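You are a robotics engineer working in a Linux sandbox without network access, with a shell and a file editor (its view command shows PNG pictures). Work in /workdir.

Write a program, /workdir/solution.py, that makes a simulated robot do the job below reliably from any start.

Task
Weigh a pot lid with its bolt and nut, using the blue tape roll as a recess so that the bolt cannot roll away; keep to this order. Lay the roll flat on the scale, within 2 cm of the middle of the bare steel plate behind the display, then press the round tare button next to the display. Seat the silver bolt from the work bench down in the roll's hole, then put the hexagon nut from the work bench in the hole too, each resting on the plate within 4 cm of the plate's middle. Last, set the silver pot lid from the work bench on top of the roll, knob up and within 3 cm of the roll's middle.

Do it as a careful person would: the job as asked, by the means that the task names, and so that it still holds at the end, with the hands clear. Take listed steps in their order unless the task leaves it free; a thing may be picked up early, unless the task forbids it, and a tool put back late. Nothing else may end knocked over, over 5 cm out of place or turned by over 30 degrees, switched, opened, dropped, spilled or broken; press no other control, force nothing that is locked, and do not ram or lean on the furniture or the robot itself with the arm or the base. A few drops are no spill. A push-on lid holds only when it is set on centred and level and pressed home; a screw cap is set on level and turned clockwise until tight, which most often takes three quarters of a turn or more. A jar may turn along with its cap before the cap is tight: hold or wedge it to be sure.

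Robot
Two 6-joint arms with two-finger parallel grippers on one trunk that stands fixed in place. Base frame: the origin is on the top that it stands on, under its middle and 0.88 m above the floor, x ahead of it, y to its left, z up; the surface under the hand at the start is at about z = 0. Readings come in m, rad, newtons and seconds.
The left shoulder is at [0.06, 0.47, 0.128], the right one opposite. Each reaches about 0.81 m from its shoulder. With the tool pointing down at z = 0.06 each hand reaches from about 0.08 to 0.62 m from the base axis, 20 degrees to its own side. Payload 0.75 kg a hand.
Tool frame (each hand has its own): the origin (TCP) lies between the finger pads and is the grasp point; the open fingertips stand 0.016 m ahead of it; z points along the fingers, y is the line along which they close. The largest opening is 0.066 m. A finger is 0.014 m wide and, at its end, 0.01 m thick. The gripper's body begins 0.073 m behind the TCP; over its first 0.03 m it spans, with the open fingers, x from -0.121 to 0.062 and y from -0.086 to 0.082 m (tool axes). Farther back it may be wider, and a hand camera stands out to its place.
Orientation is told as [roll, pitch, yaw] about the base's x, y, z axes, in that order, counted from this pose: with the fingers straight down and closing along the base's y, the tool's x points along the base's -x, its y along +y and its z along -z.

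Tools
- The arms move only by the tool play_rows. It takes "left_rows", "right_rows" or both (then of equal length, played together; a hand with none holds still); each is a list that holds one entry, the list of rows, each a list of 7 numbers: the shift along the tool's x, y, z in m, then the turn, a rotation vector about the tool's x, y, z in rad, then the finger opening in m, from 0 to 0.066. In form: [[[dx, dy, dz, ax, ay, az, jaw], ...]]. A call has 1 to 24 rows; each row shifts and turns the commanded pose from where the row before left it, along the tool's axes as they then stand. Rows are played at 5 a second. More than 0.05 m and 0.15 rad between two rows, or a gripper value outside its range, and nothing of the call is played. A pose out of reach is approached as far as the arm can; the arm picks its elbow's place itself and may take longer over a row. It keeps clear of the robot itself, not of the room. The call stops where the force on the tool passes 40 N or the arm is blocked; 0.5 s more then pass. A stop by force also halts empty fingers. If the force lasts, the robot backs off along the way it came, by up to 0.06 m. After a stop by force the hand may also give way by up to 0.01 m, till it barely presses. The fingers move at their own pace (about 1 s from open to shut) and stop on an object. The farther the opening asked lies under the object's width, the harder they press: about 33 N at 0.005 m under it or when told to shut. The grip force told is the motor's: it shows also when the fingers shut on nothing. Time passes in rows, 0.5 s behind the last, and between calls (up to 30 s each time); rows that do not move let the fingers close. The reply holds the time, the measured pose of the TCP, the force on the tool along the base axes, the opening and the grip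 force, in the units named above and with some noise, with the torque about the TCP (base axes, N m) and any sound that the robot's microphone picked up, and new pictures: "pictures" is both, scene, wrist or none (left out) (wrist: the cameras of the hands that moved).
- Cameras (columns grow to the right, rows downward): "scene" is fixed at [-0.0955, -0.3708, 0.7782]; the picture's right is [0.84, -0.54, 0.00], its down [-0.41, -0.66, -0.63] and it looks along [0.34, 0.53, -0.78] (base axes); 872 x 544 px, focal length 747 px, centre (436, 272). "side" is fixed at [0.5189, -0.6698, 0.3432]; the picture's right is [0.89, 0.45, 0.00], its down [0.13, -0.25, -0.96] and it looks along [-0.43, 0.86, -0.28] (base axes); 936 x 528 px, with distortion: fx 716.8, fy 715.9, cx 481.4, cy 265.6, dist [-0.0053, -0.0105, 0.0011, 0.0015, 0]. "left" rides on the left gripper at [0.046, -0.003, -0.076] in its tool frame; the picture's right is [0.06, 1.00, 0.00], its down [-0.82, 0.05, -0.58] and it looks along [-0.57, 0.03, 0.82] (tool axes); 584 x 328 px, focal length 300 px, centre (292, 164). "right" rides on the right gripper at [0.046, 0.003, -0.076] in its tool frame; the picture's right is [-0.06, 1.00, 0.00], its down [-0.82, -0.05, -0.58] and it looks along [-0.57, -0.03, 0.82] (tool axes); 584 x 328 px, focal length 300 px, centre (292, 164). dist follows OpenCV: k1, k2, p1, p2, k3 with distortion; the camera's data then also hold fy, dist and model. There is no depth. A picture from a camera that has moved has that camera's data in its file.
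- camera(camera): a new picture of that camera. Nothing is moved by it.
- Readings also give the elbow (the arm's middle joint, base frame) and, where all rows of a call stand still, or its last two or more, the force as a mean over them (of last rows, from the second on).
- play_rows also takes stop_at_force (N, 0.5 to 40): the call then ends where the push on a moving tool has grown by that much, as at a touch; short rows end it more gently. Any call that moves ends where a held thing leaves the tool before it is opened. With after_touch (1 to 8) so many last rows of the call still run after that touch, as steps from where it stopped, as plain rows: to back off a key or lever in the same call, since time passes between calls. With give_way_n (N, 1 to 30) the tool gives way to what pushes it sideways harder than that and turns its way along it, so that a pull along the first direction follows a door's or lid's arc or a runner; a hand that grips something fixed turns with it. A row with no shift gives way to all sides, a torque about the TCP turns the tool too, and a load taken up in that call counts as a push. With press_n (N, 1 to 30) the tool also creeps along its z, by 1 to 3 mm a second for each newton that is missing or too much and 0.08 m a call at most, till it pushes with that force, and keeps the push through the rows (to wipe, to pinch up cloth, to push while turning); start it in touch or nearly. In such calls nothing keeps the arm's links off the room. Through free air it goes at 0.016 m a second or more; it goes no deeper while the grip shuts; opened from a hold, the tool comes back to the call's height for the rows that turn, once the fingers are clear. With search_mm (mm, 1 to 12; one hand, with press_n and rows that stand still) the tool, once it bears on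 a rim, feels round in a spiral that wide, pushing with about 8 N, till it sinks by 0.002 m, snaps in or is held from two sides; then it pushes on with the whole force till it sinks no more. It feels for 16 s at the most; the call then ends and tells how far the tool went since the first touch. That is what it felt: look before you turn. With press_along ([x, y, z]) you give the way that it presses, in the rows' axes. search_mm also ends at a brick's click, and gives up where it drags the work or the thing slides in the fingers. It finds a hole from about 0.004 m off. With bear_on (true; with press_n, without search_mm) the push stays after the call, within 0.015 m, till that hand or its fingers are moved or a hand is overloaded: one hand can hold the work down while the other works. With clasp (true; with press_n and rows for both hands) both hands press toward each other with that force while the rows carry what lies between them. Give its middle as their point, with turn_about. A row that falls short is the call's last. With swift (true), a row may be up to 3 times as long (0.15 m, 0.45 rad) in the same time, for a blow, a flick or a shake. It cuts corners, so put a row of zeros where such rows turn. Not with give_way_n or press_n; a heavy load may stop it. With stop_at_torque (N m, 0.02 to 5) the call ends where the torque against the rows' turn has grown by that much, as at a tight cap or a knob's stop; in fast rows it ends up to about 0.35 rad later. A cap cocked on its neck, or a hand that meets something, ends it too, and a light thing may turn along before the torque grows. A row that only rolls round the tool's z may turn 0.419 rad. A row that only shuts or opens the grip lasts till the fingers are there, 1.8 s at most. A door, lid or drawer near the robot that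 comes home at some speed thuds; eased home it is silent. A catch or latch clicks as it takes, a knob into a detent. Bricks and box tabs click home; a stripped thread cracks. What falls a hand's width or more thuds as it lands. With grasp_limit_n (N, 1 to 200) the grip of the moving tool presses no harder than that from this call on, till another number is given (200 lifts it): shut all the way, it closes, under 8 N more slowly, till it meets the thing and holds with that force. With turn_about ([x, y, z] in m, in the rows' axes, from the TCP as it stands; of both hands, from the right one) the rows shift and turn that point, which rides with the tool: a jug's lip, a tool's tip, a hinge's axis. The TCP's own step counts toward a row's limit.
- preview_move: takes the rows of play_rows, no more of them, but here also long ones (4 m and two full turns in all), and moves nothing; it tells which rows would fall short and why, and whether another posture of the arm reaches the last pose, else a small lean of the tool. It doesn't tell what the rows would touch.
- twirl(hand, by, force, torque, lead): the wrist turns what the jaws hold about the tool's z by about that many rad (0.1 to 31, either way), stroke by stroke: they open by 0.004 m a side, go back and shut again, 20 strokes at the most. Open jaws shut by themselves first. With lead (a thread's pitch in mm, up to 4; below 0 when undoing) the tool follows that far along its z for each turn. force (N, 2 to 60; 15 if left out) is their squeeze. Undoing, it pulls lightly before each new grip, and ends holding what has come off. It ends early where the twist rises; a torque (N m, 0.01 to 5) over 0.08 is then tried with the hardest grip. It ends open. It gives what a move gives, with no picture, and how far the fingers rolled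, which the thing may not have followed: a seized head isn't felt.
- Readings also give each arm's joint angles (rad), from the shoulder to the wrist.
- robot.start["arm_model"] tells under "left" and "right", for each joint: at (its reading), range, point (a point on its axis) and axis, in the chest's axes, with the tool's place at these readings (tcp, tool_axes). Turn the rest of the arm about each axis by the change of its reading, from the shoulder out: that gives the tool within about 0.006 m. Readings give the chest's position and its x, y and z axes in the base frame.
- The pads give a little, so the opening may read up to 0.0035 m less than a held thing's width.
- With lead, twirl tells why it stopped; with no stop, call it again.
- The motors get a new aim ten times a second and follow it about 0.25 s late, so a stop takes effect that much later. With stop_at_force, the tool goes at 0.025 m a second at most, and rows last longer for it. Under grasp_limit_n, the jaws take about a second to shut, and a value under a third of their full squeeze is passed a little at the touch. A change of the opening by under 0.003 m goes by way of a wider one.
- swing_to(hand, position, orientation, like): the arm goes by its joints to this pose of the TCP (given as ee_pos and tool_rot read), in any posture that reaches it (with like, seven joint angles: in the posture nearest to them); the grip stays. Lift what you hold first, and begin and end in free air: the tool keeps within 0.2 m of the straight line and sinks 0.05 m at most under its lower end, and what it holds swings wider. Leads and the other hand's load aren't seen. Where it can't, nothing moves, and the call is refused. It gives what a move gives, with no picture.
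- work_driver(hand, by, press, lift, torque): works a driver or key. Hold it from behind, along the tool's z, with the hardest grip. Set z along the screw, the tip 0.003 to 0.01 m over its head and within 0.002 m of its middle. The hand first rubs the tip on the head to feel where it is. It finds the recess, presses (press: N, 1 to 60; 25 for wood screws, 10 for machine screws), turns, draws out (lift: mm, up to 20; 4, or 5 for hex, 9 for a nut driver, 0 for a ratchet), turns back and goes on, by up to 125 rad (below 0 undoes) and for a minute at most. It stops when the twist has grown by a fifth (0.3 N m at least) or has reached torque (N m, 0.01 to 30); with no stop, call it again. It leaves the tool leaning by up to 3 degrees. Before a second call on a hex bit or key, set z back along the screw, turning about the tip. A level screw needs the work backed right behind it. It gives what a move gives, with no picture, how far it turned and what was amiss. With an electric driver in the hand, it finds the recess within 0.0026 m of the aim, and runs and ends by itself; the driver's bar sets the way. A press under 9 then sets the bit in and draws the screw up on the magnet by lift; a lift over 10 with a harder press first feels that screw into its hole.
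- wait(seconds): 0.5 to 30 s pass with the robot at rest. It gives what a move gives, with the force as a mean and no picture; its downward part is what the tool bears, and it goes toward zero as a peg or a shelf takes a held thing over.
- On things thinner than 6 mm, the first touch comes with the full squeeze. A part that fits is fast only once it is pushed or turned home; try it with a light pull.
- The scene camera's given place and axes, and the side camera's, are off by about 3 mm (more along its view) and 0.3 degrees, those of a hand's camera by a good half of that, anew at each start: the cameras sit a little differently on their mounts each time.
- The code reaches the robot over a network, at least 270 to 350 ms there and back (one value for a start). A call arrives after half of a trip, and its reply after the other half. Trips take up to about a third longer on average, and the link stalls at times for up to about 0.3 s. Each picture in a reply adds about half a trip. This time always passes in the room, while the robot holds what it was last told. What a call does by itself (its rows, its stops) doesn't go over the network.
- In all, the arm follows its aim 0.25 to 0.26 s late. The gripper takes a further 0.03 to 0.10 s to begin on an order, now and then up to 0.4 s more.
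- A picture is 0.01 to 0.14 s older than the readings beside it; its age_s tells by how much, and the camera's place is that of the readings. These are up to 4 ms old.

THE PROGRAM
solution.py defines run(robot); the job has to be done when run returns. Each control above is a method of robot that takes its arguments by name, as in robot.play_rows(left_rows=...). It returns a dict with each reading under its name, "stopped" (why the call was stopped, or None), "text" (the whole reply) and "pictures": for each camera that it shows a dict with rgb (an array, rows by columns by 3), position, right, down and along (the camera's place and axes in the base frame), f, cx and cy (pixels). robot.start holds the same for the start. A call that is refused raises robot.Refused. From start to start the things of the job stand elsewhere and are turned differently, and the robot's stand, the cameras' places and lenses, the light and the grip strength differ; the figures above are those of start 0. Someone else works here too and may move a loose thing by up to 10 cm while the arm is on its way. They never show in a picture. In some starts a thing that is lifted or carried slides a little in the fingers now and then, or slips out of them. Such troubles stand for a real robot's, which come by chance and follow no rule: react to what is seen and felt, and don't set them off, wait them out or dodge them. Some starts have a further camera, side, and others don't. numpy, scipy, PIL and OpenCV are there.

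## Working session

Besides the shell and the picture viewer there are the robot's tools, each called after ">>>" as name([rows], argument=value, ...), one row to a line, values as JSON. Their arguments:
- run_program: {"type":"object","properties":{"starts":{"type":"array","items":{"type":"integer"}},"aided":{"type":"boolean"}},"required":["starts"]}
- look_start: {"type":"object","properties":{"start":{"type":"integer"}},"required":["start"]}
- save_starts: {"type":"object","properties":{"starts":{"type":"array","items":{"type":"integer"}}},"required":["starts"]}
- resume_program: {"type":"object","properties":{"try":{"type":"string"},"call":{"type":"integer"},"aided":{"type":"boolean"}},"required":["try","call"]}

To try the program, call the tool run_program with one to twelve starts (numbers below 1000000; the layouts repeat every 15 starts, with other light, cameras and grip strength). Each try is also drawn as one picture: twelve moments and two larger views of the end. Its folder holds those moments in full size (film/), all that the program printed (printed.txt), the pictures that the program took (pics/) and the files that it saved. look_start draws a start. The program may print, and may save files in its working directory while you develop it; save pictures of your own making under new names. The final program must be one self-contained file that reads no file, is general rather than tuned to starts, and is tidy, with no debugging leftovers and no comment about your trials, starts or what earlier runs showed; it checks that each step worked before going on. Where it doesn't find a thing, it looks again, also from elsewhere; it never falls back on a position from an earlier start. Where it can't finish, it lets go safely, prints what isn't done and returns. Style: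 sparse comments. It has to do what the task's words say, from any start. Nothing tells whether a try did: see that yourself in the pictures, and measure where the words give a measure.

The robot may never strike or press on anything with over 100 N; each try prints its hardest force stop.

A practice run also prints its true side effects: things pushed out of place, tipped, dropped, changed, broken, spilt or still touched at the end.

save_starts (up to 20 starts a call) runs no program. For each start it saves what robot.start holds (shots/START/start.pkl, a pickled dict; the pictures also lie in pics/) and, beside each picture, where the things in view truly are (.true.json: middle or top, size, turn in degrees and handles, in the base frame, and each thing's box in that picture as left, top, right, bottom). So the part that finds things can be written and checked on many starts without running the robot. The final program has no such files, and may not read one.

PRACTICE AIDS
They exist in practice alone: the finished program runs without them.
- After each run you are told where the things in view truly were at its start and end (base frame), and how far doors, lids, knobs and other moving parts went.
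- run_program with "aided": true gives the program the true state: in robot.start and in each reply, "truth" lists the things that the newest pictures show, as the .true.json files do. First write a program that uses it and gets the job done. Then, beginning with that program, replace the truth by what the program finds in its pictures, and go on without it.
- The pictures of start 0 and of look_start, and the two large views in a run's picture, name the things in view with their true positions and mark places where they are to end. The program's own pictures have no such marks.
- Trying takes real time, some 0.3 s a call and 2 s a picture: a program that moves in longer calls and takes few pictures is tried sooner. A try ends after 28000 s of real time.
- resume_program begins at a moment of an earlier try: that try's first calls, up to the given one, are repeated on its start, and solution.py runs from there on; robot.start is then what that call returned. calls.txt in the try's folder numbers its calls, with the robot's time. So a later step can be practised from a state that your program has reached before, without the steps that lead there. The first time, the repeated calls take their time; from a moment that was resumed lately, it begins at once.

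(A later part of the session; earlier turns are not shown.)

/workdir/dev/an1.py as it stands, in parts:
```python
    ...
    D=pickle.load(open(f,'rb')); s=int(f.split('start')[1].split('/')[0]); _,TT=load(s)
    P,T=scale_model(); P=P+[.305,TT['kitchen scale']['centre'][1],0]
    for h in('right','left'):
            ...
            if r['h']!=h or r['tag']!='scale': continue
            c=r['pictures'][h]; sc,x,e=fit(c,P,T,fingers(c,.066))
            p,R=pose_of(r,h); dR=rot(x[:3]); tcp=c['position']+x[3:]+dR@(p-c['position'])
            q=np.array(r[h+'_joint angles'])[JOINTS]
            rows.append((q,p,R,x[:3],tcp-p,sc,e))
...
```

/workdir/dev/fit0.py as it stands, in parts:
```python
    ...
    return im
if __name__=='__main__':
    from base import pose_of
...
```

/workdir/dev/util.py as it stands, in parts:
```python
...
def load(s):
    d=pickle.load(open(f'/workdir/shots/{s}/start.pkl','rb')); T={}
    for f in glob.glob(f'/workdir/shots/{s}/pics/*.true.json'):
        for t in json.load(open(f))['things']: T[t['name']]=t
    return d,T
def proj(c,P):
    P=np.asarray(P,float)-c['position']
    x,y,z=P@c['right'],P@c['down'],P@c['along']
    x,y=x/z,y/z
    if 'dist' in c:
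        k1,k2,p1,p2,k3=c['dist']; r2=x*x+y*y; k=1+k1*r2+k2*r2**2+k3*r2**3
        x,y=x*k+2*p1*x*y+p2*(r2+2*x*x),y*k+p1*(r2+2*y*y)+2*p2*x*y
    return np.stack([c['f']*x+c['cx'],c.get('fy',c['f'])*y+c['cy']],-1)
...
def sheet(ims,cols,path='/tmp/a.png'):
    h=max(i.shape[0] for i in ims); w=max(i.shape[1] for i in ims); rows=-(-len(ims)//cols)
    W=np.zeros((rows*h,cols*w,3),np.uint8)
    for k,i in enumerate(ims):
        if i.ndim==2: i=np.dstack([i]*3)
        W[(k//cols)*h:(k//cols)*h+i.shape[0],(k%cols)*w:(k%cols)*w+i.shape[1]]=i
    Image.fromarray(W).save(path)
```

View /tmp/a.png

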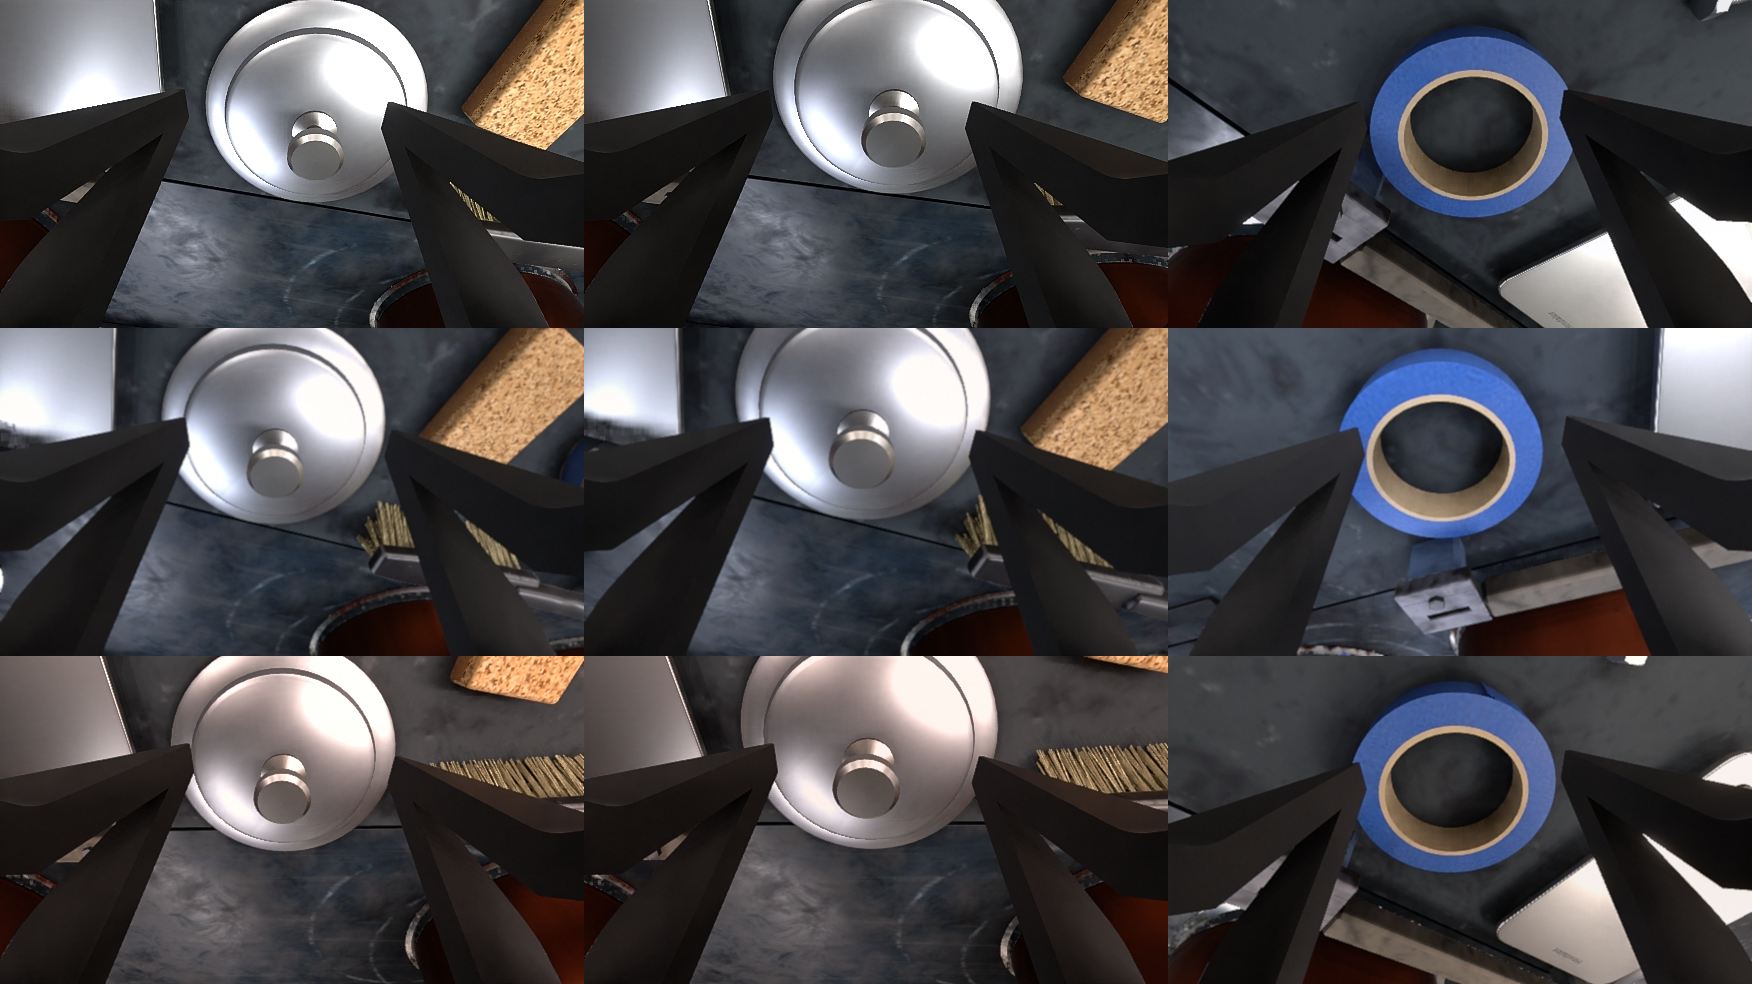

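```bash
mkdir -p /workdir/src; cd /workdir/src; cat > a_head.py <<'E'
"""Weigh a pot lid with its bolt and nut, with a tape roll as a recess.

Things are found by fitting their outlines to the pictures. Each arm first learns its
joint offsets from views of the scale, so that its camera and fingers agree with the room.
Poses are 4 x 4 matrices in the base frame; a thing's origin is the middle of its underside.
"""
from collections import namedtuple

import cv2
import numpy as np
from scipy.optimize import least_squares
from scipy.spatial.transform import Rotation

UP = np.array([0.0, 0.0, 1.0])
DOWN = np.diag([-1.0, 1.0, -1.0])
BENCH = (0.03, 0.45, -0.56, 0.56)


class Trouble(Exception):
    """The job cannot go on."""


# ---------------------------------------------------------------- geometry

def rot(vector):
    return Rotation.from_rotvec(vector).as_matrix()


def rotvec(matrix):
    return Rotation.from_matrix(matrix).as_rotvec()


def frame(position, axes=np.eye(3)):
    pose = np.eye(4)
    pose[:3, :3], pose[:3, 3] = axes, position
    return pose


def level(position, yaw=0.0):
    return frame(position, rot(UP * yaw))


def apply(pose, points):
    return np.asarray(points) @ pose[:3, :3].T + pose[:3, 3]


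def inverse(pose):
    return frame(-pose[:3, :3].T @ pose[:3, 3], pose[:3, :3].T)


def nudged(pose, twist):
    return frame(pose[:3, 3] + twist[:3], rot(twist[3:]) @ pose[:3, :3])


def twist_between(a, b):
    return np.r_[b[:3, 3] - a[:3, 3], rotvec(b[:3, :3] @ a[:3, :3].T)]


def raised(pose, height):
    return frame(pose[:3, 3] + UP * height, pose[:3, :3])


def yaw_of(pose):
    return np.arctan2(pose[1, 0], pose[0, 0])


def apart(a, b):
    return np.linalg.norm(a[:2, 3] - b[:2, 3])


def heading(yaw):
    return np.array([np.cos(yaw), np.sin(yaw), 0.0])


def wrap(angle, period=2 * np.pi):
    return (angle + period / 2) % period - period / 2


def arc(radius, z, count, start=0.0, end=2 * np.pi, centre=(0.0, 0.0)):
    a = np.linspace(start, end, count + 1)
    return np.c_[centre[0] + radius * np.cos(a), centre[1] + radius * np.sin(a), np.full(len(a), z)]


def along(line, step):
    """Rows of point and direction, spread over a polyline."""
    line = np.asarray(line, float)
    run = np.r_[0, np.cumsum(np.linalg.norm(np.diff(line, axis=0), axis=1))]
    count = max(1, round(run[-1] / step))
    at = (np.arange(count) + 0.5) * run[-1] / count
    piece = np.searchsorted(run, at) - 1
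    way = (line[piece + 1] - line[piece]) / (run[piece + 1] - run[piece])[:, None]
    return np.c_[line[piece] + way * (at - run[piece])[:, None], way]


def circle(radius, z, count, centre=(0.0, 0.0)):
    points = arc(radius, z, count, centre=centre)[:-1]
    return np.c_[points, np.cross(UP, points - [*centre, z]) / radius]


def facing(edges, eye):
    """The part of a ring's lower edge that is turned to the eye."""
    return edges[(np.cross(edges[:, 3:], UP) * (eye - edges[:, :3])).sum(1) > 0]

E
cat > b_things.py <<'E'

# ---------------------------------------------------------------- the things

class Scale:
    name, height, size, grid, turns = "scale", 0.018, 0.14, 0.0025, np.radians(np.arange(0, 360, 4))
    plate = np.array([0.018, 0.0, 0.018])
    button = np.array([-0.0855, -0.055, 0.021])
    corners = [arc(0.02, 0.0175, 6, k * np.pi / 2, (k + 1) * np.pi / 2, (x * 0.0895, y * 0.0645))
               for k, (x, y) in enumerate([(1, 1), (-1, 1), (-1, -1), (1, -1)])]
    display = np.array([[-0.073, 0.03, 0.018], [-0.097, 0.03, 0.018], [-0.097, -0.03, 0.018],
                        [-0.073, -0.03, 0.018], [-0.073, 0.03, 0.018]])
    outline = np.vstack([along(np.vstack(corners + [corners[0][:1]]), 0.007), along(display, 0.003),
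                         circle(0.009, 0.02, 16, button[:2])])
    layers = [(0.018, outline)]

    def edges(self, eye):
        return self.outline


class Roll:
    name, height, size, grid, turns = "roll", 0.025, 0.06, 0.0015, [0.0]
    outer, core, hole = 0.056, 0.041, 0.038
    top = np.vstack([circle(outer, height, 64), circle(core, height, 48)])
    layers = [(height, top)]

    def edges(self, eye):
        floor = circle(self.hole, 0.0, 40)
        exit_ = floor[:, :3] + (eye - floor[:, :3]) * self.height / max(eye[2], 0.03)
        floor = floor[np.hypot(*exit_[:, :2].T) < self.hole - 0.003]
        return np.vstack([self.top, floor])


class Lid:
    name, height, size, grid, turns = "lid", 0.062, 0.092, 0.002, [0.0]
    radius, knob = 0.0875, 0.018
    rim, step, cap = circle(radius, 0.002, 80), circle(0.069, 0.016, 48), circle(0.015, height, 24)
    layers = [(0.002, rim), (0.016, step), (height, cap)]

    def edges(self, eye):
        return np.vstack([self.rim, self.step, self.cap])


class Nut:
    name, height, size, grid, turns = "nut", 0.008, 0.012, 0.0007, np.radians(np.arange(0, 60, 10))
    outline = np.vstack([along(arc(0.0092, 0.0075, 6), 0.0018), circle(0.0043, height, 14)])
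    layers = [(height, outline)]

    def edges(self, eye):
        return self.outline


class Bolt:
    name, height, size, grid, turns = "bolt", 0.017, 0.034, 0.001, np.radians(np.arange(0, 360, 9))
    head, neck, tip, axis, shank = -0.029, -0.022, 0.029, 0.0085, 0.005

    def __init__(self):
        self.layers = [(self.axis, self.edges(UP * 10))]

    def edges(self, eye):
        side = np.cross(eye - UP * self.axis, [1.0, 0.0, 0.0])
        side /= np.linalg.norm(side)
        end = lambda x: np.array([x, 0.0, self.axis])
        lines = [[end(self.neck + 0.003) + s * self.shank * side, end(self.tip) + s * self.shank * side] for s in (-1, 1)]
        lines += [[end(self.head) + s * 0.0095 * side, end(self.neck) + s * 0.0095 * side] for s in (-1, 1)]
        lines += [[end(self.head) - 0.0095 * side, end(self.head) + 0.0095 * side], [end(self.tip) - self.shank * side, end(self.tip) + self.shank * side]]
        lines += [[end(self.neck) + s * 0.0095 * side, end(self.neck) + s * self.shank * side] for s in (-1, 1)]
        return np.vstack([along(l, 0.002) for l in lines])


SCALE, ROLL, LID, NUT, BOLT = Scale(), Roll(), Lid(), Nut(), Bolt()

E
cat > c_see.py <<'E'

# ---------------------------------------------------------------- seeing

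Match = namedtuple("Match", "pose score seen information")
FAINT = 0.018


def edge_field(rgb, valid):
    """Per pixel: the doubled-angle direction of the colour gradient, and its squared strength."""
    image = cv2.GaussianBlur(rgb.astype(np.float32), (0, 0), 0.8)
    light = cv2.GaussianBlur(image.mean(2), (0, 0), 4) + 25
    gx, gy = (cv2.Sobel(image, cv2.CV_32F, *d) / (8 * light[..., None]) for d in ((1, 0), (0, 1)))
    xx, yy, xy = (gx * gx).mean(2), (gy * gy).mean(2), (gx * gy).mean(2)
    return np.dstack([xx - yy, 2 * xy, xx + yy]) * valid[..., None].astype(np.float32)


def sample(image, pixels, method=cv2.INTER_LINEAR):
    pixels = (pixels - 0.5).astype(np.float32)
    return cv2.remap(image, pixels[..., 0], pixels[..., 1], method)


class View:
    """A picture with its camera's pose; jaw is the opening of the fingers that show in it."""

    def __init__(self, picture, pose=None, jaw=None):
        self.rgb = np.ascontiguousarray(picture["rgb"])
        self.pose = camera_pose(picture) if pose is None else pose
        self.focal = np.array([picture["f"], picture.get("fy", picture["f"])])
        self.centre = np.array([picture["cx"], picture["cy"]])
        self.dist = picture.get("dist")
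        self.valid = np.zeros(self.rgb.shape[:2], np.uint8)
        self.valid[2:-2, 2:-2] = 1
        if jaw is not None:
            self.hide_fingers(picture, jaw)
        self.field = edge_field(self.rgb, self.valid)

    def hide_fingers(self, picture, jaw):
        lens = picture["in_tool"]
        for side in (-1, 1):
            points = apply(inverse(lens), finger_points(jaw, side, margin=0.002))
            points = points[points[:, 2] > 0.005]
            hull = cv2.convexHull(np.int32(points[:, :2] / points[:, 2:] * self.focal + self.centre))
            cv2.fillConvexPoly(self.valid, hull, 0)

    def project(self, points):
        local = (points - self.pose[:3, 3]) @ self.pose[:3, :3]
        x, y = np.moveaxis(local[..., :2] / np.maximum(local[..., 2:], 1e-3), -1, 0)
        if self.dist is not None:
            k1, k2, p1, p2, k3 = self.dist
            r2 = x * x + y * y
            k = 1 + np.polyval([k3, k2, k1, 0], np.minimum(r2, 1))
            x, y = x * k + 2 * p1 * x * y + p2 * (r2 + 2 * x * x), y * k + p1 * (r2 + 2 * y * y) + 2 * p2 * x * y
        return np.clip(np.stack([x, y], -1) * self.focal + self.centre, -5000, 5000)

    def shows(self, points):
        return sample(self.valid, self.project(points)[None], cv2.INTER_NEAREST)[0] > 0

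    def colours(self, points):
        return sample(self.rgb, self.project(points)[None])[0][self.shows(points)].astype(float)

    def candidates(self, thing, area, floor=0.0, turns=None, count=5):
        """The level poses in an area (x0, x1, y0, y1) where the thing's outline matches best."""
        turns = thing.turns if turns is None else turns
        step, pad = thing.grid, int(thing.size / thing.grid) + 2
        xs, ys = (np.arange(lo - pad * step, hi + (pad + 1) * step, step) for lo, hi in (area[:2], area[2:]))
        x, y = np.meshgrid(xs, ys)
        scores = np.zeros((len(turns), len(ys) - 2 * pad, len(xs) - 2 * pad), np.float32)
        for z, edges in thing.layers:
            pixels = self.project(np.dstack([x, y, np.full_like(x, floor + z)]))
            valid = cv2.erode(sample(self.valid, pixels, cv2.INTER_NEAREST), np.ones((3, 3)))
            field = edge_field(sample(self.rgb, pixels, cv2.INTER_CUBIC), valid)
            field = cv2.GaussianBlur(field[..., :2] / (field[..., 2:] + (3 * FAINT) ** 2), (0, 0), 0.8)
            for score, turn in zip(scores, turns):
                points, ways = edges[:, :3] @ rot(UP * turn).T, edges[:, 3:] @ rot(UP * turn).T
                angle = 2 * np.arctan2(ways[:, 0], -ways[:, 1])
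                stencil = np.zeros((2 * pad + 1, 2 * pad + 1, 2), np.float32)
                column, row = (np.rint(points[:, :2] / step).astype(int) + pad).T
                np.add.at(stencil, (row, column), np.c_[np.cos(angle), np.sin(angle)])
                score += cv2.matchTemplate(field, stencil, cv2.TM_CCORR)
        best, found = scores.max(0), []
        while len(found) < count and best.max() > 0:
            row, column = np.unravel_index(best.argmax(), best.shape)
            found.append(level([xs[column + pad], ys[row + pad], floor], turns[scores[:, row, column].argmax()]))
            cv2.circle(best, (int(column), int(row)), 5, 0, -1)
        return found

    def measure(self, thing, pose, reach):
        """For each outline point in view: how it moves with the pose, and the nearest edge's offset and strength."""
        edges = thing.edges(apply(inverse(pose), self.pose[:3, 3]))
        points = apply(pose, edges[:, :3])
        shown = self.shows(points)
        if shown.sum() < 8:
            return None
        points, ways = points[shown], edges[shown, 3:] @ pose[:3, :3].T
        pixels = self.project(points)
        slope = (self.project(points[:, None] + 1e-4 * np.eye(3)) - pixels[:, None]) / 1e-4
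        normal = np.einsum("ni,nij->nj", ways, slope)[:, ::-1] * [1, -1]
        normal /= np.linalg.norm(normal, axis=1, keepdims=True) + 1e-9
        shift = np.einsum("nij,nj->ni", slope, normal)
        steps = np.arange(-reach - 0.5, reach + 0.6, 0.5)
        field = sample(self.field, pixels[:, None] + normal[:, None] * steps[:, None], cv2.INTER_CUBIC)
        u, v = normal.T[..., None]
        square = field[..., 0] * (u * u - v * v) + field[..., 1] * 2 * u * v
        profile = np.sqrt(np.maximum(2 * square - field[..., 2], 0))
        before, here, after = profile[:, :-2], profile[:, 1:-1], profile[:, 2:]
        peaks = np.where((here >= before) & (here > after), here, 0)
        pick = np.arange(len(points)), (np.sqrt(peaks) * np.exp(-0.7 * (steps[1:-1] / reach) ** 2)).argmax(1)
        bend = np.minimum(before[pick] - 2 * here[pick] + after[pick], -1e-9)
        offset = steps[1:-1][pick[1]] + np.clip(0.25 * (before[pick] - after[pick]) / bend, -0.25, 0.25)
        strength = peaks[pick] ** 2 / (peaks[pick] ** 2 + FAINT ** 2)
        return np.c_[shift, np.cross(points - pose[:3, 3], shift)], offset, strength, shown.mean()

    def fit(self, thing, pose, spread, reach=4):
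        """Pulls the outline onto the picture's edges; spread is the doubt in pose (shifts, then turns)."""
        prior, twist = np.diag(np.asarray(spread, float) ** -2), np.zeros(6)
        for reach in np.maximum(np.round(reach * np.array([1, 1, 0.7, 0.5, 0.3, 0, 0])), 2):
            found = self.measure(thing, nudged(pose, twist), reach)
            if found is None:
                return Match(pose, 0.0, 0.0, None)
            slope, offset, strength, seen = found
            change = np.zeros(6)
            for width in reach * np.array([0.8, 0.5, 0.3]):
                weight = strength / (1 + ((offset - slope @ change) / width) ** 2) ** 2
                information = slope.T @ (slope * weight[:, None])
                change = np.linalg.solve(information + prior, slope.T @ (weight * offset) - prior @ twist)
            twist += change
        score = np.mean(strength * np.exp(-((offset - slope @ change) / 1.3) ** 2))
        return Match(nudged(pose, twist), score, seen, information)


def camera_pose(picture):
    axes = np.c_[picture["right"], picture["down"], picture["along"]]
    return frame(picture["position"], Rotation.from_matrix(axes).as_matrix())


def finger_points(jaw, side, margin=0.0, heights=(0.0, 0.012, 0.024, 0.04, 0.058, 0.07)):
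    """Corners of one wedge-shaped finger in the tool frame, at some heights over its tip."""
    return np.array([[sx * (0.0052 + 0.37 * min(h, 0.064) + margin),
                      side * (jaw / 2 + (0.0015 + 0.38 * h + margin if outer else -margin)),
                      0.016 - h + (margin if h == 0 else 0)]
                     for h in heights for sx in (-1, 1) for outer in (0, 1)])

E
cat > d_kin.py <<'E'

# ---------------------------------------------------------------- the arms

JOINTS = [0, 1, 3, 4, 5, 6]


class Chain:
    """The kinematics of one arm."""

    def __init__(self, start, hand):
        model, chest = start["arm_model"][hand], np.array(start["chest position"])
        self.home, self.limits, axes, points = (np.array(model[k])[JOINTS] for k in ("at", "range", "axis", "point"))
        self.axes, self.points = axes / np.linalg.norm(axes, axis=1, keepdims=True), points + chest
        self.tool = frame(model["tcp"] + chest, Rotation.from_matrix(np.array(model["tool_axes"]).T).as_matrix())

    def forward(self, angles, slopes=False):
        link, axes, points = np.eye(4), [], []
        for turn, axis, point in zip(rot(self.axes * (angles - self.home)[:, None]), self.axes, self.points):
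            axes.append(link[:3, :3] @ axis)
            points.append(apply(link, point))
            link = link @ frame(point - turn @ point, turn)
        pose = link @ self.tool
        return (pose, np.c_[np.cross(axes, pose[:3, 3] - points), axes].T) if slopes else pose

    def solve(self, pose, angles):
        for _ in range(25):
            now, slope = self.forward(angles, True)
            error = twist_between(now, pose)
            if np.abs(error).max() < 3e-5:
                return angles
            step = np.linalg.solve(slope.T @ slope + 1e-5 * np.eye(6), slope.T @ error)
            angles = np.clip(angles + step * min(1, 0.5 / np.abs(step).max()), *self.limits.T)
        return None


class Calibration:
    """Joint offsets, the camera's seat on the hand and a level shift of the arm, learnt from sightings."""

    SPREAD = np.r_[0.025, 0.012, 0.02, 0.05, 0.04, 0.05, [0.0015] * 3, [0.003] * 3, 0.004, 0.004, 0.006]
    JITTER = np.diag(np.r_[[0.0006] * 3, [0.003] * 3] ** 2)

    def __init__(self, chain, lens):
        self.chain, self.nominal = chain, lens
        self.values, self.sightings = np.zeros(15), []

    def tool(self, angles, values=None):
        v = self.values if values is None else values
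        return level([v[12], v[13], 0], v[14]) @ self.chain.forward(angles + v[:6])

    def lens(self, values=None):
        return nudged(self.nominal, (self.values if values is None else values)[6:12])

    def angles(self, pose, near):
        v = self.values
        angles = self.chain.solve(inverse(level([v[12], v[13], 0], v[14])) @ pose, near + v[:6])
        return None if angles is None else angles - v[:6]

    def add(self, angles, view, match, truth):
        doubt = np.linalg.inv(match.information / 2 + np.eye(6)) + self.JITTER
        weight = np.linalg.cholesky(np.linalg.inv(doubt)).T
        self.sightings.append((angles, inverse(view.pose) @ match.pose, truth, weight))
        self.values = least_squares(self.misfit, self.values, x_scale=self.SPREAD, loss="soft_l1", f_scale=2).x

    def misfit(self, values):
        errors = [weight @ twist_between(truth, self.tool(angles, values) @ self.lens(values) @ seen)
                  for angles, seen, truth, weight in self.sightings]
        return np.concatenate(errors + [values / self.SPREAD])


def read_pose(reply, hand):
    return frame(reply[hand + "_ee_pos"], Rotation.from_euler("xyz", reply[hand + "_tool_rot"]).as_matrix() @ DOWN)

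E
cd ../dev; cat > core.py <<'E'
import glob as _g
for _f in sorted(_g.glob('/workdir/src/[a-d]_*.py')): exec(compile(open(_f).read(),_f,'exec'))
import pickle, json, time
from util import sheet, load
np.set_printoptions(linewidth=200,suppress=True)
NAMES={'scale':'kitchen scale','roll':'masking tape','lid':'metal lid','nut':'nut','bolt':'bolt'}
def true_pose(truth,thing):
    t=[t for t in truth if t['name']==NAMES[thing.name]]
    if not t: return None
    t=t[0]; return level([t['centre'][0],t['centre'][1],t['foot_top_z'][0]],np.radians(t['yaw']+(90 if thing is SCALE else 0)))
def hand_view(r,h,cal):
    pic=r['pictures'][h]; q=cal.chain.solve(read_pose(r,h),np.array(r[h+'_joint angles'])[JOINTS])
    return View(dict(pic,in_tool=cal.lens()),cal.tool(q)@cal.lens(),r[h+'_opening']),q
def draw(v,thing,pose,im=None,col=(255,0,0),k=1):
    if im is None:
        im=v.rgb.copy(); im[v.valid==0]=im[v.valid==0]//2+np.uint8([0,40,0])
        im=cv2.resize(im,None,fx=k,fy=k,interpolation=cv2.INTER_CUBIC)
    e=thing.edges(apply(inverse(pose),v.pose[:3,3]))
    for u,w in v.project(apply(pose,e[:,:3]))*k: cv2.circle(im,(int(u),int(w)),1,col,-1)
    return im
def crop(v,im,pose,half,k=1,size=None):
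    u,w=v.project(pose[:3,3][None])[0]*k
    o=cv2.getRectSubPix(im,(2*half,2*half),(float(u),float(w)))
    return o if size is None else cv2.resize(o,(size,size),interpolation=cv2.INTER_AREA)
E
cat > t1.py <<'E'
from core import *
out={}
for s in [1,2,3,4,5,9,10,11]:
    D=pickle.load(open(f'../runs/003_start{s}/log.pkl','rb')); st=D['start']; S=true_pose(st['truth'],SCALE)
    for h in('right','left'):
        ch=Chain(st,h); cal=Calibration(ch,inverse(read_pose(st,h))@camera_pose(st['pictures'][h])); line=''
        for r in D['log']:
            if r['h']!=h or r['tag']!='scale': continue
            v,q=hand_view(r,h,cal); t=time.time()
            if not cal.sightings:
                c=v.candidates(SCALE,(S[0,3]-.05,S[0,3]+.05,S[1,3]-.05,S[1,3]+.05),turns=np.radians(np.arange(-10,11,2.5)))
                m=max((v.fit(SCALE,p,[.03,.03,.015,.08,.08,.1],8) for p in c),key=lambda m:m.score)
            else: m=v.fit(SCALE,S,[.004]*3+[.02]*3,7)
            e=twist_between(S,m.pose)
            line+=' | %.2f %.1f %.1f'%(m.score,np.linalg.norm(e[:3])*1e3,np.degrees(np.linalg.norm(e[3:])))
            if m.score>.5: cal.add(q,v,m,S)
        print(s,h[0],line)
        out[s,h]=cal
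pickle.dump({k:c.values for k,c in out.items()},open('cal.pkl','wb'))
E
time python3 t1.py
```

```text
1 r  | 0.90 16.4 2.6 | 0.84 5.0 0.4 | 0.82 2.6 0.5 | 0.80 1.3 0.5 | 0.98 3.6 0.7 | 0.91 3.7 0.7 | 0.88 2.2 0.6
1 l  | 0.95 20.7 3.5 | 0.92 2.0 0.5 | 0.81 1.8 0.8 | 0.79 1.1 0.3 | 0.99 1.9 0.7 | 0.90 3.0 0.7 | 0.81 2.0 0.5
2 r  | 0.94 22.2 4.1 | 0.90 1.1 0.2 | 0.84 1.7 0.2 | 0.72 0.8 0.4 | 0.99 2.2 0.4 | 0.90 0.4 0.2 | 0.85 1.3 0.6
2 l  | 0.95 18.2 3.2 | 0.90 3.3 0.5 | 0.85 2.4 0.6 | 0.89 1.2 0.2 | 0.94 2.8 0.3 | 0.94 0.8 0.5 | 0.92 0.8 1.0
3 r  | 0.92 20.3 3.7 | 0.82 1.5 0.1 | 0.82 1.2 0.4 | 0.75 1.4 0.3 | 0.99 1.8 0.4 | 0.92 0.9 0.3 | 0.86 1.3 0.4
3 l  | 0.94 23.4 3.7 | 0.89 2.5 0.4 | 0.76 3.0 0.5 | 0.79 1.6 0.5 | 0.95 2.2 0.4 | 0.94 1.1 0.6 | 0.80 0.5 0.7
4 r  | 0.94 18.5 2.9 | 0.90 1.7 0.1 | 0.73 1.6 0.3 | 0.71 0.6 0.3 | 0.99 2.6 0.3 | 0.86 1.3 0.3 | 0.85 1.0 0.6
4 l  | 0.93 9.6 3.4 | 0.91 1.1 0.3 | 0.74 2.1 0.8 | 0.69 1.1 0.7 | 0.97 2.1 0.2 | 0.84 0.9 0.4 | 0.79 1.4 0.6
5 r  | 0.92 22.1 4.9 | 0.87 0.9 0.3 | 0.78 1.5 0.3 | 0.83 1.7 0.3 | 0.97 1.8 0.4 | 0.86 1.0 0.5 | 0.83 1.5 0.6
5 l  | 0.96 16.7 5.9 | 0.91 2.0 0.3 | 0.77 1.9 0.7 | 0.85 1.0 0.5 | 0.97 1.4 0.3 | 0.90 1.2 0.4 | 0.82 0.9 0.7
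9 r  | 0.95 10.5 3.3 | 0.88 2.8 0.5 | 0.76 1.8 0.5 | 0.77 1.4 0.3 | 0.98 2.2 0.3 | 0.87 1.0 0.5 | 0.83 0.5 0.9
9 l  | 0.93 15.6 1.9 | 0.87 2.4 0.3 | 0.87 1.6 0.4 | 0.79 1.0 0.2 | 0.96 2.3 0.2 | 0.92 2.0 0.5 | 0.87 0.7 0.9
10 r  | 0.94 7.7 1.7 | 0.85 0.9 0.4 | 0.75 0.5 0.4 | 0.73 0.9 0.5 | 0.98 2.0 0.4 | 0.86 0.4 0.3 | 0.83 0.4 0.5
10 l  | 0.89 8.5 2.6 | 0.88 0.8 0.1 | 0.80 2.0 0.5 | 0.74 0.3 0.3 | 0.96 1.6 0.2 | 0.90 1.3 0.5 | 0.78 0.8 0.8
11 r  | 0.95 9.7 2.1 | 0.90 1.4 0.3 | 0.78 2.0 0.5 | 0.79 1.6 0.3 | 0.97 1.8 0.2 | 0.88 1.4 0.4 | 0.85 0.8 0.9
11 l  | 0.94 7.1 2.4 | 0.91 1.0 0.4 | 0.80 2.5 0.9 | 0.82 1.2 0.2 | 0.97 1.9 0.2 | 0.89 1.2 0.5 | 0.89 1.0 1.1
real	0m8.848s
user	0m8.553s
sys	0m0.272s
```

```bash
cd /workdir/dev; cat > t2.py <<'E'
from core import *
C=pickle.load(open('cal.pkl','rb')); V={}
for s in [1,2,3,4,5,9,10,11]:
    D=pickle.load(open(f'../runs/003_start{s}/log.pkl','rb')); st=D['start']
    for r in D['log']:
        h=r['h']
        if not r.get('pictures') or h not in r['pictures']: continue
        cal=Calibration(Chain(st,h),inverse(read_pose(st,h))@camera_pose(st['pictures'][h])); cal.values=C[s,h]
        for th in (ROLL,LID,NUT,BOLT):
            if r['tag']==NAMES[th.name]:
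                p=true_pose(r['truth'],th)
                if p is not None: V.setdefault(th.name,[]).append((s,hand_view(r,h,cal)[0],p))
if __name__=='__main__':
    ims=[]
    for th,rmax,zmax,st in((LID,.095,.07,.00025),(ROLL,.065,.035,.00025)):
        views=[(v,v.fit(th,p,[.005,.005,.0003,.004,.004,.001],6).pose) for s,v,p in V[th.name]]
        for s in range(20):
            d,T=load(s); p=true_pose(T.values(),th)
            for c in('scene','side'):
                v=View(d['pictures'][c]); cs=v.candidates(th,(p[0,3]-.015,p[0,3]+.015,p[1,3]-.015,p[1,3]+.015),count=2)
                if not cs: continue
                m=max((v.fit(th,q,[.005,.005,.003,.004,.004,.001],4) for q in cs),key=lambda m:m.score)
                if m.score>.55: views.append((v,m.pose))
        print(th.name,len(views))
        rs=np.arange(.002,rmax,st); zs=np.arange(zmax,-.005,-st); Rr,Z=np.meshgrid(rs,zs); H=np.zeros_like(Rr)
        for v,p in views:
            for a in np.arange(24)*np.pi/12:
                P=apply(p,np.dstack([Rr*np.cos(a),Rr*np.sin(a),Z])); uv=v.project(P); t=v.project(P+1e-4*heading(a+np.pi/2+yaw_of(p)))-uv; t/=np.linalg.norm(t,axis=-1,keepdims=True)+1e-12
                f=sample(v.field,uv); u,w=t[...,1],-t[...,0]
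                H+=np.maximum(2*(f[...,0]*(u*u-w*w)+f[...,1]*2*u*w)-f[...,2],0)/(f[...,2]+.06**2)
        H/=len(views)*24
        from scipy.ndimage import maximum_filter
        pk=np.argwhere((H==maximum_filter(H,9))&(H>.13)); print(sorted([(round(H[i,j],2),round(rs[j]*1e3,1),round(zs[i]*1e3,1)) for i,j in pk.tolist()],reverse=True).__repr__().replace('np.float64',''))
        ims.append(cv2.resize(np.uint8(H/H.max()*255),None,fx=2,fy=2))
    for th,half,z in((BOLT,.036,.0075),(NUT,.018,.008)):
        o=[]
        for s,v,p in V[th.name][2::3]:
            g=np.linspace(-half,half,184); X,Y=np.meshgrid(g,-g); o.append(sample(v.rgb,v.project(apply(p,np.dstack([X,Y,X*0+z]))),cv2.INTER_CUBIC))
            o[-1][92,::4]=255,0,0; o[-1][::4,92]=255,0,0
        ims.append(np.vstack([np.hstack(o[:4]),np.hstack(o[4:8])]))
    sheet(ims,2)
E
time python3 t2.py
```

```text
lid 45
[((0.68), (88.3), (3.2)), ((0.48), (69.3), (13.7)), ((0.48), (19.5), (54.5)), ((0.47), (71.3), (14.5)), ((0.41), (71.8), (6.7)), ((0.4), (15.0), (59.0)), ((0.3), (75.8), (19.2)), ((0.3), (74.5), (11.0)), ((0.3), (16.8), (19.7)), ((0.29), (77.8), (11.7)), ((0.23), (70.3), (26.0)), ((0.21), (18.8), (47.0)), ((0.17), (6.8), (22.2)), ((0.17), (5.3), (41.7)), ((0.14), (9.5), (37.5)), ((0.14), (5.3), (6.7)), ((0.14), (4.5), (8.5)), ((0.14), (2.3), (2.7)), ((0.14), (2.0), (5.7)), ((0.13), (5.5), (-5.0))]
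roll 56
[((0.87), (37.8), (25.0)), ((0.84), (41.3), (25.0)), ((0.81), (56.0), (25.0)), ((0.4), (36.3), (2.2)), ((0.36), (56.5), (1.2)), ((0.34), (32.5), (8.0)), ((0.3), (33.8), (12.7)), ((0.2), (52.5), (11.2)), ((0.19), (50.3), (-4.5)), ((0.16), (17.3), (11.5)), ((0.14), (61.5), (-3.5)), ((0.13), (28.0), (-4.8))]
real	0m29.143s
user	0m28.575s
sys	0m1.288s
```

View /tmp/a.png

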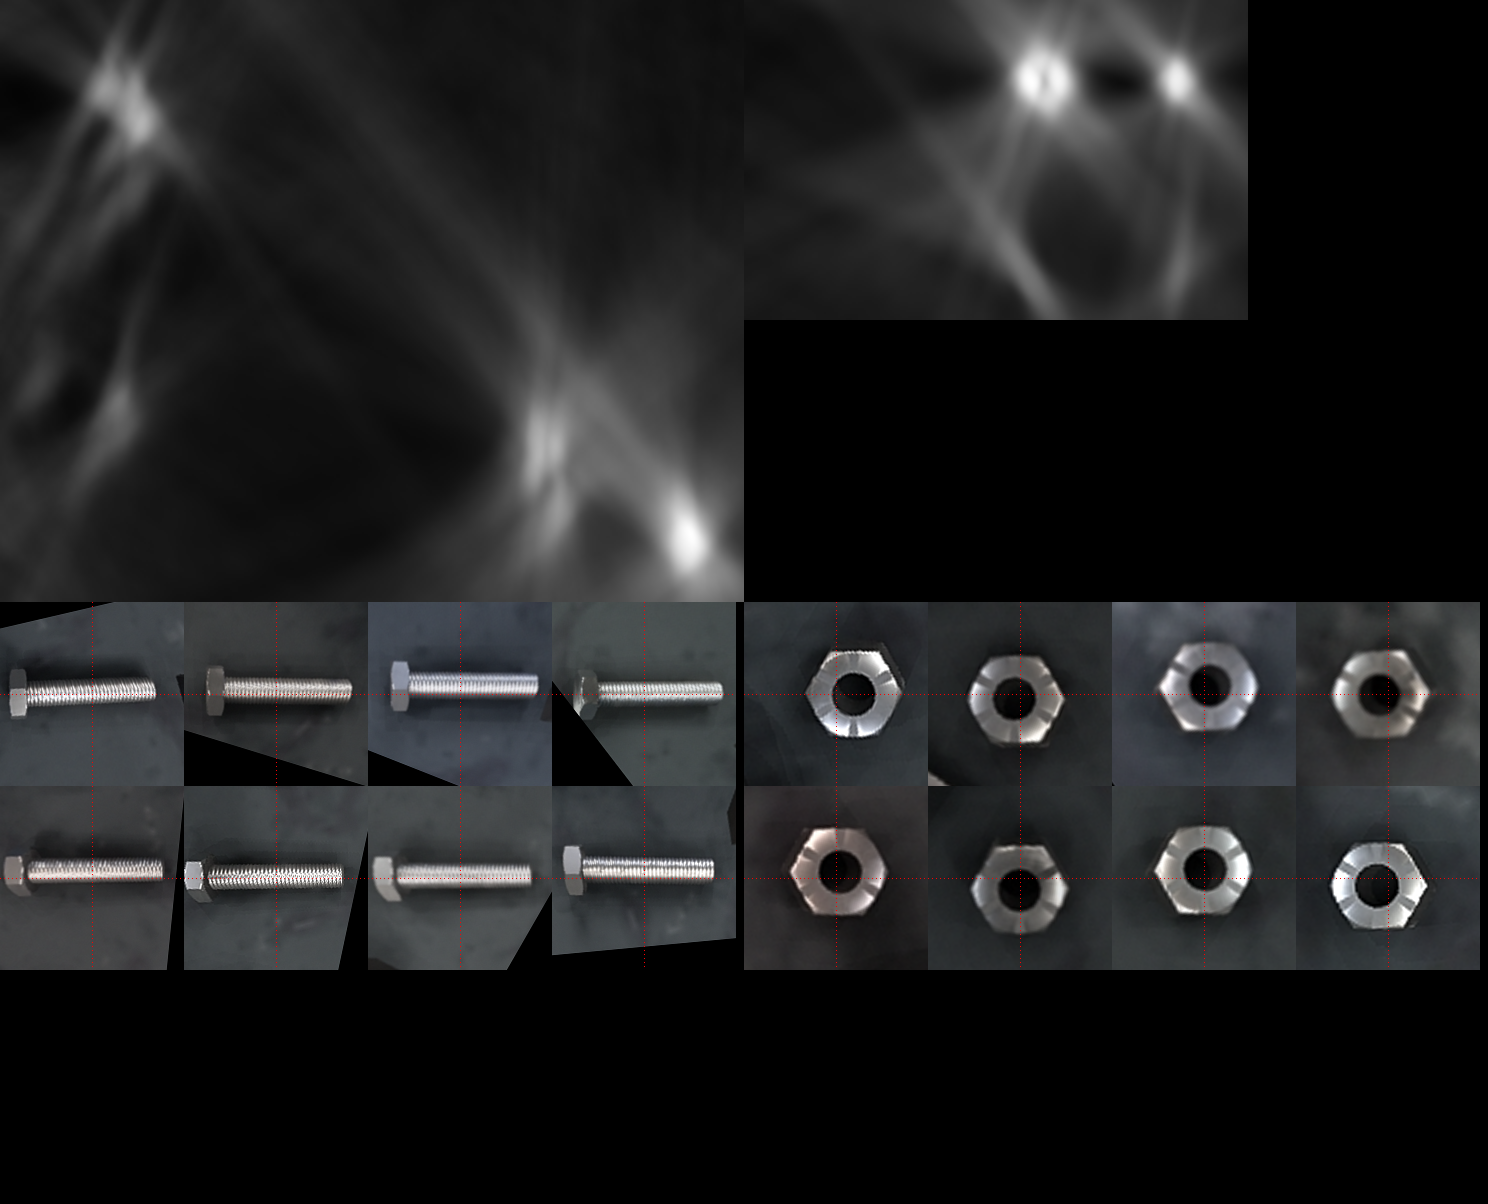

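```bash
cd /workdir/src; python3 - <<'E'
s=open('b_things.py').read()
a=s.index('class Bolt:'); b=s.index('SCALE, ROLL')
s=s[:a]+'''class Bolt:
    name, height, size, grid, turns = "bolt", 0.017, 0.034, 0.001, np.radians(np.arange(0, 360, 9))
    lying = frame([0, 0, 0.0069], rot([0, 0.066, 0]) @ rot([0, np.pi / 2, 0]) @ rot(UP * np.pi / 2))
    head = apply(lying, np.vstack([arc(0.0096, z, 6) for z in (-0.028, -0.022)]))
    shank = apply(lying, np.vstack([arc(0.0048, z, 16) for z in (-0.022, 0.028)]))

    def __init__(self):
        self.layers = [(0.008, self.edges(UP * 10))]

    def edges(self, eye):
        head, shank = silhouette(self.head, eye, 0.0016), silhouette(self.shank, eye, 0.0024)
        joined = (head[:, 0] > -0.025) & (np.abs(head[:, 1]) < 0.006) & (np.abs(head[:, 3]) < 0.7)
        return np.vstack([head[~joined], shank[shank[:, 0] > -0.018]])


'''+s[b:]
s=s.replace('''    radius, knob = 0.0875, 0.018
    rim, step, cap = circle(radius, 0.002, 80), circle(0.069, 0.016, 48), circle(0.015, height, 24)
    layers = [(0.002, rim), (0.016, step), (height, cap)]

    def edges(self, eye):
        return np.vstack([self.rim, self.step, self.cap])
''','''    radius, knob = 0.0875, 0.019
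    rim, step, cap = circle(radius, 0.0035, 80), circle(0.0695, 0.0145, 48), circle(knob, 0.056, 24)
    layers = [(0.0035, rim), (0.0145, step), (0.056, cap)]

    def edges(self, eye):
        return np.vstack([self.rim, self.step, self.cap, circle(0.015, 0.0605, 16)])
''')
s=s.replace("0.056, 0.041, 0.038","0.056, 0.0412, 0.0378")
open('b_things.py','w').write(s)
s=open('a_head.py').read()
a=s.index('def facing')
s=s[:a]+'''def silhouette(points, eye, step):
    """The outline of a small convex body as seen from the eye."""
    across = np.linalg.svd((eye - points.mean(0))[None])[2][1:]
    hull = cv2.convexHull(np.float32(points @ across.T * 1000), returnPoints=False)[:, 0]
    return along(points[np.r_[hull, hull[0]]], step)

'''
open('a_head.py','w').write(s)
E
cd ../dev; cat > t3.py <<'E'
from core import *
import sys
for th in (SCALE,ROLL,LID,BOLT,NUT):
    rows=[];t0=time.time()
    for s in range(20):
        d,T=load(s); p=true_pose(T.values(),th); line=[]
        if p is None: continue
        for c in('scene','side'):
            v=View(d['pictures'][c])
            ms=[v.fit(th,q,[.01,.01,.002,.004,.004,.2 if len(th.turns)>1 else .001],3) for q in v.candidates(th,BENCH,count=8)]
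            ok=lambda m:apart(m.pose,p)<.015 and (th in(ROLL,LID,NUT) or abs(wrap(yaw_of(m.pose)-yaw_of(p)))<.3)
            g=[(m.score,i,m) for i,m in enumerate(ms) if ok(m)]; b=[m.score*min(1,m.seen/.6) for m in ms if apart(m.pose,p)>.015]
            line.append(('%.2f#%d'%max(g,key=lambda x:x[0])[:2] if g else '  --  ')+'/%.2f'%max(b+[0]))
        rows.append('%2d '%s+' '.join(line))
    print(th.name,'%.1fs'%((time.time()-t0)/40))
    for i in range(0,len(rows),5): print(' | '.join(rows[i:i+5]))
E
python3 t3.py
```

```text
scale 0.8s
 0 0.93#0/0.61 0.71#0/0.54 |  1 0.71#0/0.47 0.83#0/0.59 |  2 0.90#0/0.59 0.84#0/0.58 |  3 0.78#0/0.61 0.78#0/0.51 |  4 0.83#0/0.52 0.83#0/0.64
 5 0.94#0/0.60 0.62#0/0.59 |  6 0.94#0/0.62 0.82#0/0.56 |  7 0.91#0/0.55 0.69#0/0.51 |  8 0.82#0/0.47 0.87#0/0.57 |  9 0.92#0/0.56 0.80#0/0.52
10 0.92#0/0.64 0.61#2/0.51 | 11 0.73#0/0.57 0.60#0/0.53 | 12 0.91#0/0.59 0.67#0/0.51 | 13 0.76#0/0.49 0.83#0/0.61 | 14 0.85#0/0.58 0.67#0/0.52
15 0.62#0/0.57 0.77#0/0.54 | 16 0.81#0/0.62 0.87#0/0.60 | 17 0.92#0/0.63 0.77#0/0.45 | 18 0.82#0/0.54 0.71#0/0.51 | 19 0.68#0/0.50 0.62#0/0.51
roll 0.2s
 0 0.92#4/0.52 0.87#0/0.71 |  1 0.90#0/0.60 0.89#7/0.59 |  2 0.97#0/0.47 0.92#4/0.57 |  3 0.57#1/0.52 0.85#1/0.54 |  4 0.94#0/0.37 0.70#0/0.38
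 5 0.97#0/0.44 0.87#2/0.51 |  6 0.96#4/0.54 0.90#0/0.70 |  7 0.98#0/0.56 0.89#1/0.39 |  8 0.96#0/0.58 0.90#3/0.56 |  9 0.94#0/0.49 0.89#1/0.58
10 0.95#0/0.49 0.90#0/0.69 | 11 0.91#4/0.41 0.95#5/0.66 | 12 0.97#0/0.49 0.89#0/0.51 | 13 0.90#0/0.54 0.95#2/0.45 | 14 0.98#6/0.52 0.92#0/0.39
15 0.95#4/0.56 0.93#2/0.54 | 16 0.92#4/0.50 0.93#0/0.39 | 17 0.98#0/0.58 0.98#0/0.64 | 18 0.98#2/0.36 0.90#0/0.67 | 19 0.94#0/0.54 0.97#0/0.69
lid 0.3s
 0 0.78#0/0.30 0.67#3/0.26 |  1 0.75#4/0.42 0.76#0/0.41 |  2 0.70#0/0.37 0.70#7/0.55 |  3 0.75#0/0.47 0.69#0/0.32 |  4 0.81#0/0.27 0.72#4/0.62
 5 0.80#4/0.34 0.64#0/0.36 |  6 0.79#0/0.33 0.33#3/0.60 |  7 0.82#0/0.39 0.77#0/0.27 |  8 0.77#0/0.41 0.72#6/0.41 |  9 0.78#0/0.34 0.74#0/0.33
10 0.77#0/0.43 0.56#0/0.55 | 11 0.87#0/0.33 0.59#7/0.32 | 12 0.84#0/0.41 0.67#0/0.36 | 13 0.80#0/0.38 0.71#7/0.30 | 14 0.80#3/0.41 0.76#0/0.29
15 0.84#0/0.31 0.70#0/0.37 | 16 0.81#0/0.28 0.77#2/0.37 | 17 0.81#0/0.43 0.73#0/0.48 | 18 0.86#0/0.35 0.60#3/0.42 | 19 0.79#0/0.35 0.67#6/0.29
bolt 2.2s
 0 0.59#4/0.59 0.69#0/0.62 |  1 0.54#4/0.55 0.50#4/0.38 |  2 0.55#0/0.62 0.45#5/0.62 |  3 0.61#3/0.73   --  /0.61 |  4   --  /0.51 0.48#4/0.63
 5 0.53#4/0.61   --  /0.44 |  6 0.66#0/0.61   --  /0.52 |  7 0.60#0/0.50 0.51#1/0.60 |  8 0.52#1/0.48 0.54#1/0.53 |  9 0.50#5/0.71 0.53#2/0.48
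10 0.63#1/0.56 0.60#7/0.59 | 11   --  /0.69 0.53#1/0.49 | 12 0.60#1/0.67 0.52#4/0.47 | 13 0.59#0/0.55 0.54#0/0.53 | 14 0.61#3/0.59   --  /0.56
15   --  /0.56 0.52#2/0.55 | 16 0.59#5/0.60 0.52#0/0.49 | 17 0.60#0/0.49 0.57#5/0.59 | 18 0.60#1/0.68   --  /0.43 | 19 0.61#2/0.53 0.61#0/0.59
nut 0.6s
 0 0.77#5/0.62 0.60#0/0.67 |  1 0.75#0/0.68   --  /0.57 |  2 0.87#0/0.65 0.61#4/0.62 |  3 0.78#0/0.64   --  /0.68 |  4 0.75#0/0.57   --  /0.66
 5 0.81#0/0.68 0.63#2/0.60 |  6 0.80#0/0.64 0.65#1/0.61 |  7 0.72#0/0.66 0.81#0/0.62 |  8 0.74#3/0.68 0.62#0/0.65 |  9 0.70#0/0.63 0.60#3/0.71
10 0.68#3/0.63 0.56#0/0.65 | 11 0.78#0/0.74   --  /0.59 | 12 0.83#3/0.66 0.72#3/0.62 | 13 0.77#4/0.57   --  /0.63 | 14 0.81#6/0.65 0.86#0/0.66
15 0.78#0/0.72 0.69#0/0.70 | 16 0.80#0/0.72 0.59#0/0.62 | 17 0.78#0/0.76 0.69#3/0.61 | 18 0.87#0/0.60 0.59#0/0.69 | 19 0.81#0/0.60 0.56#3/0.63
```

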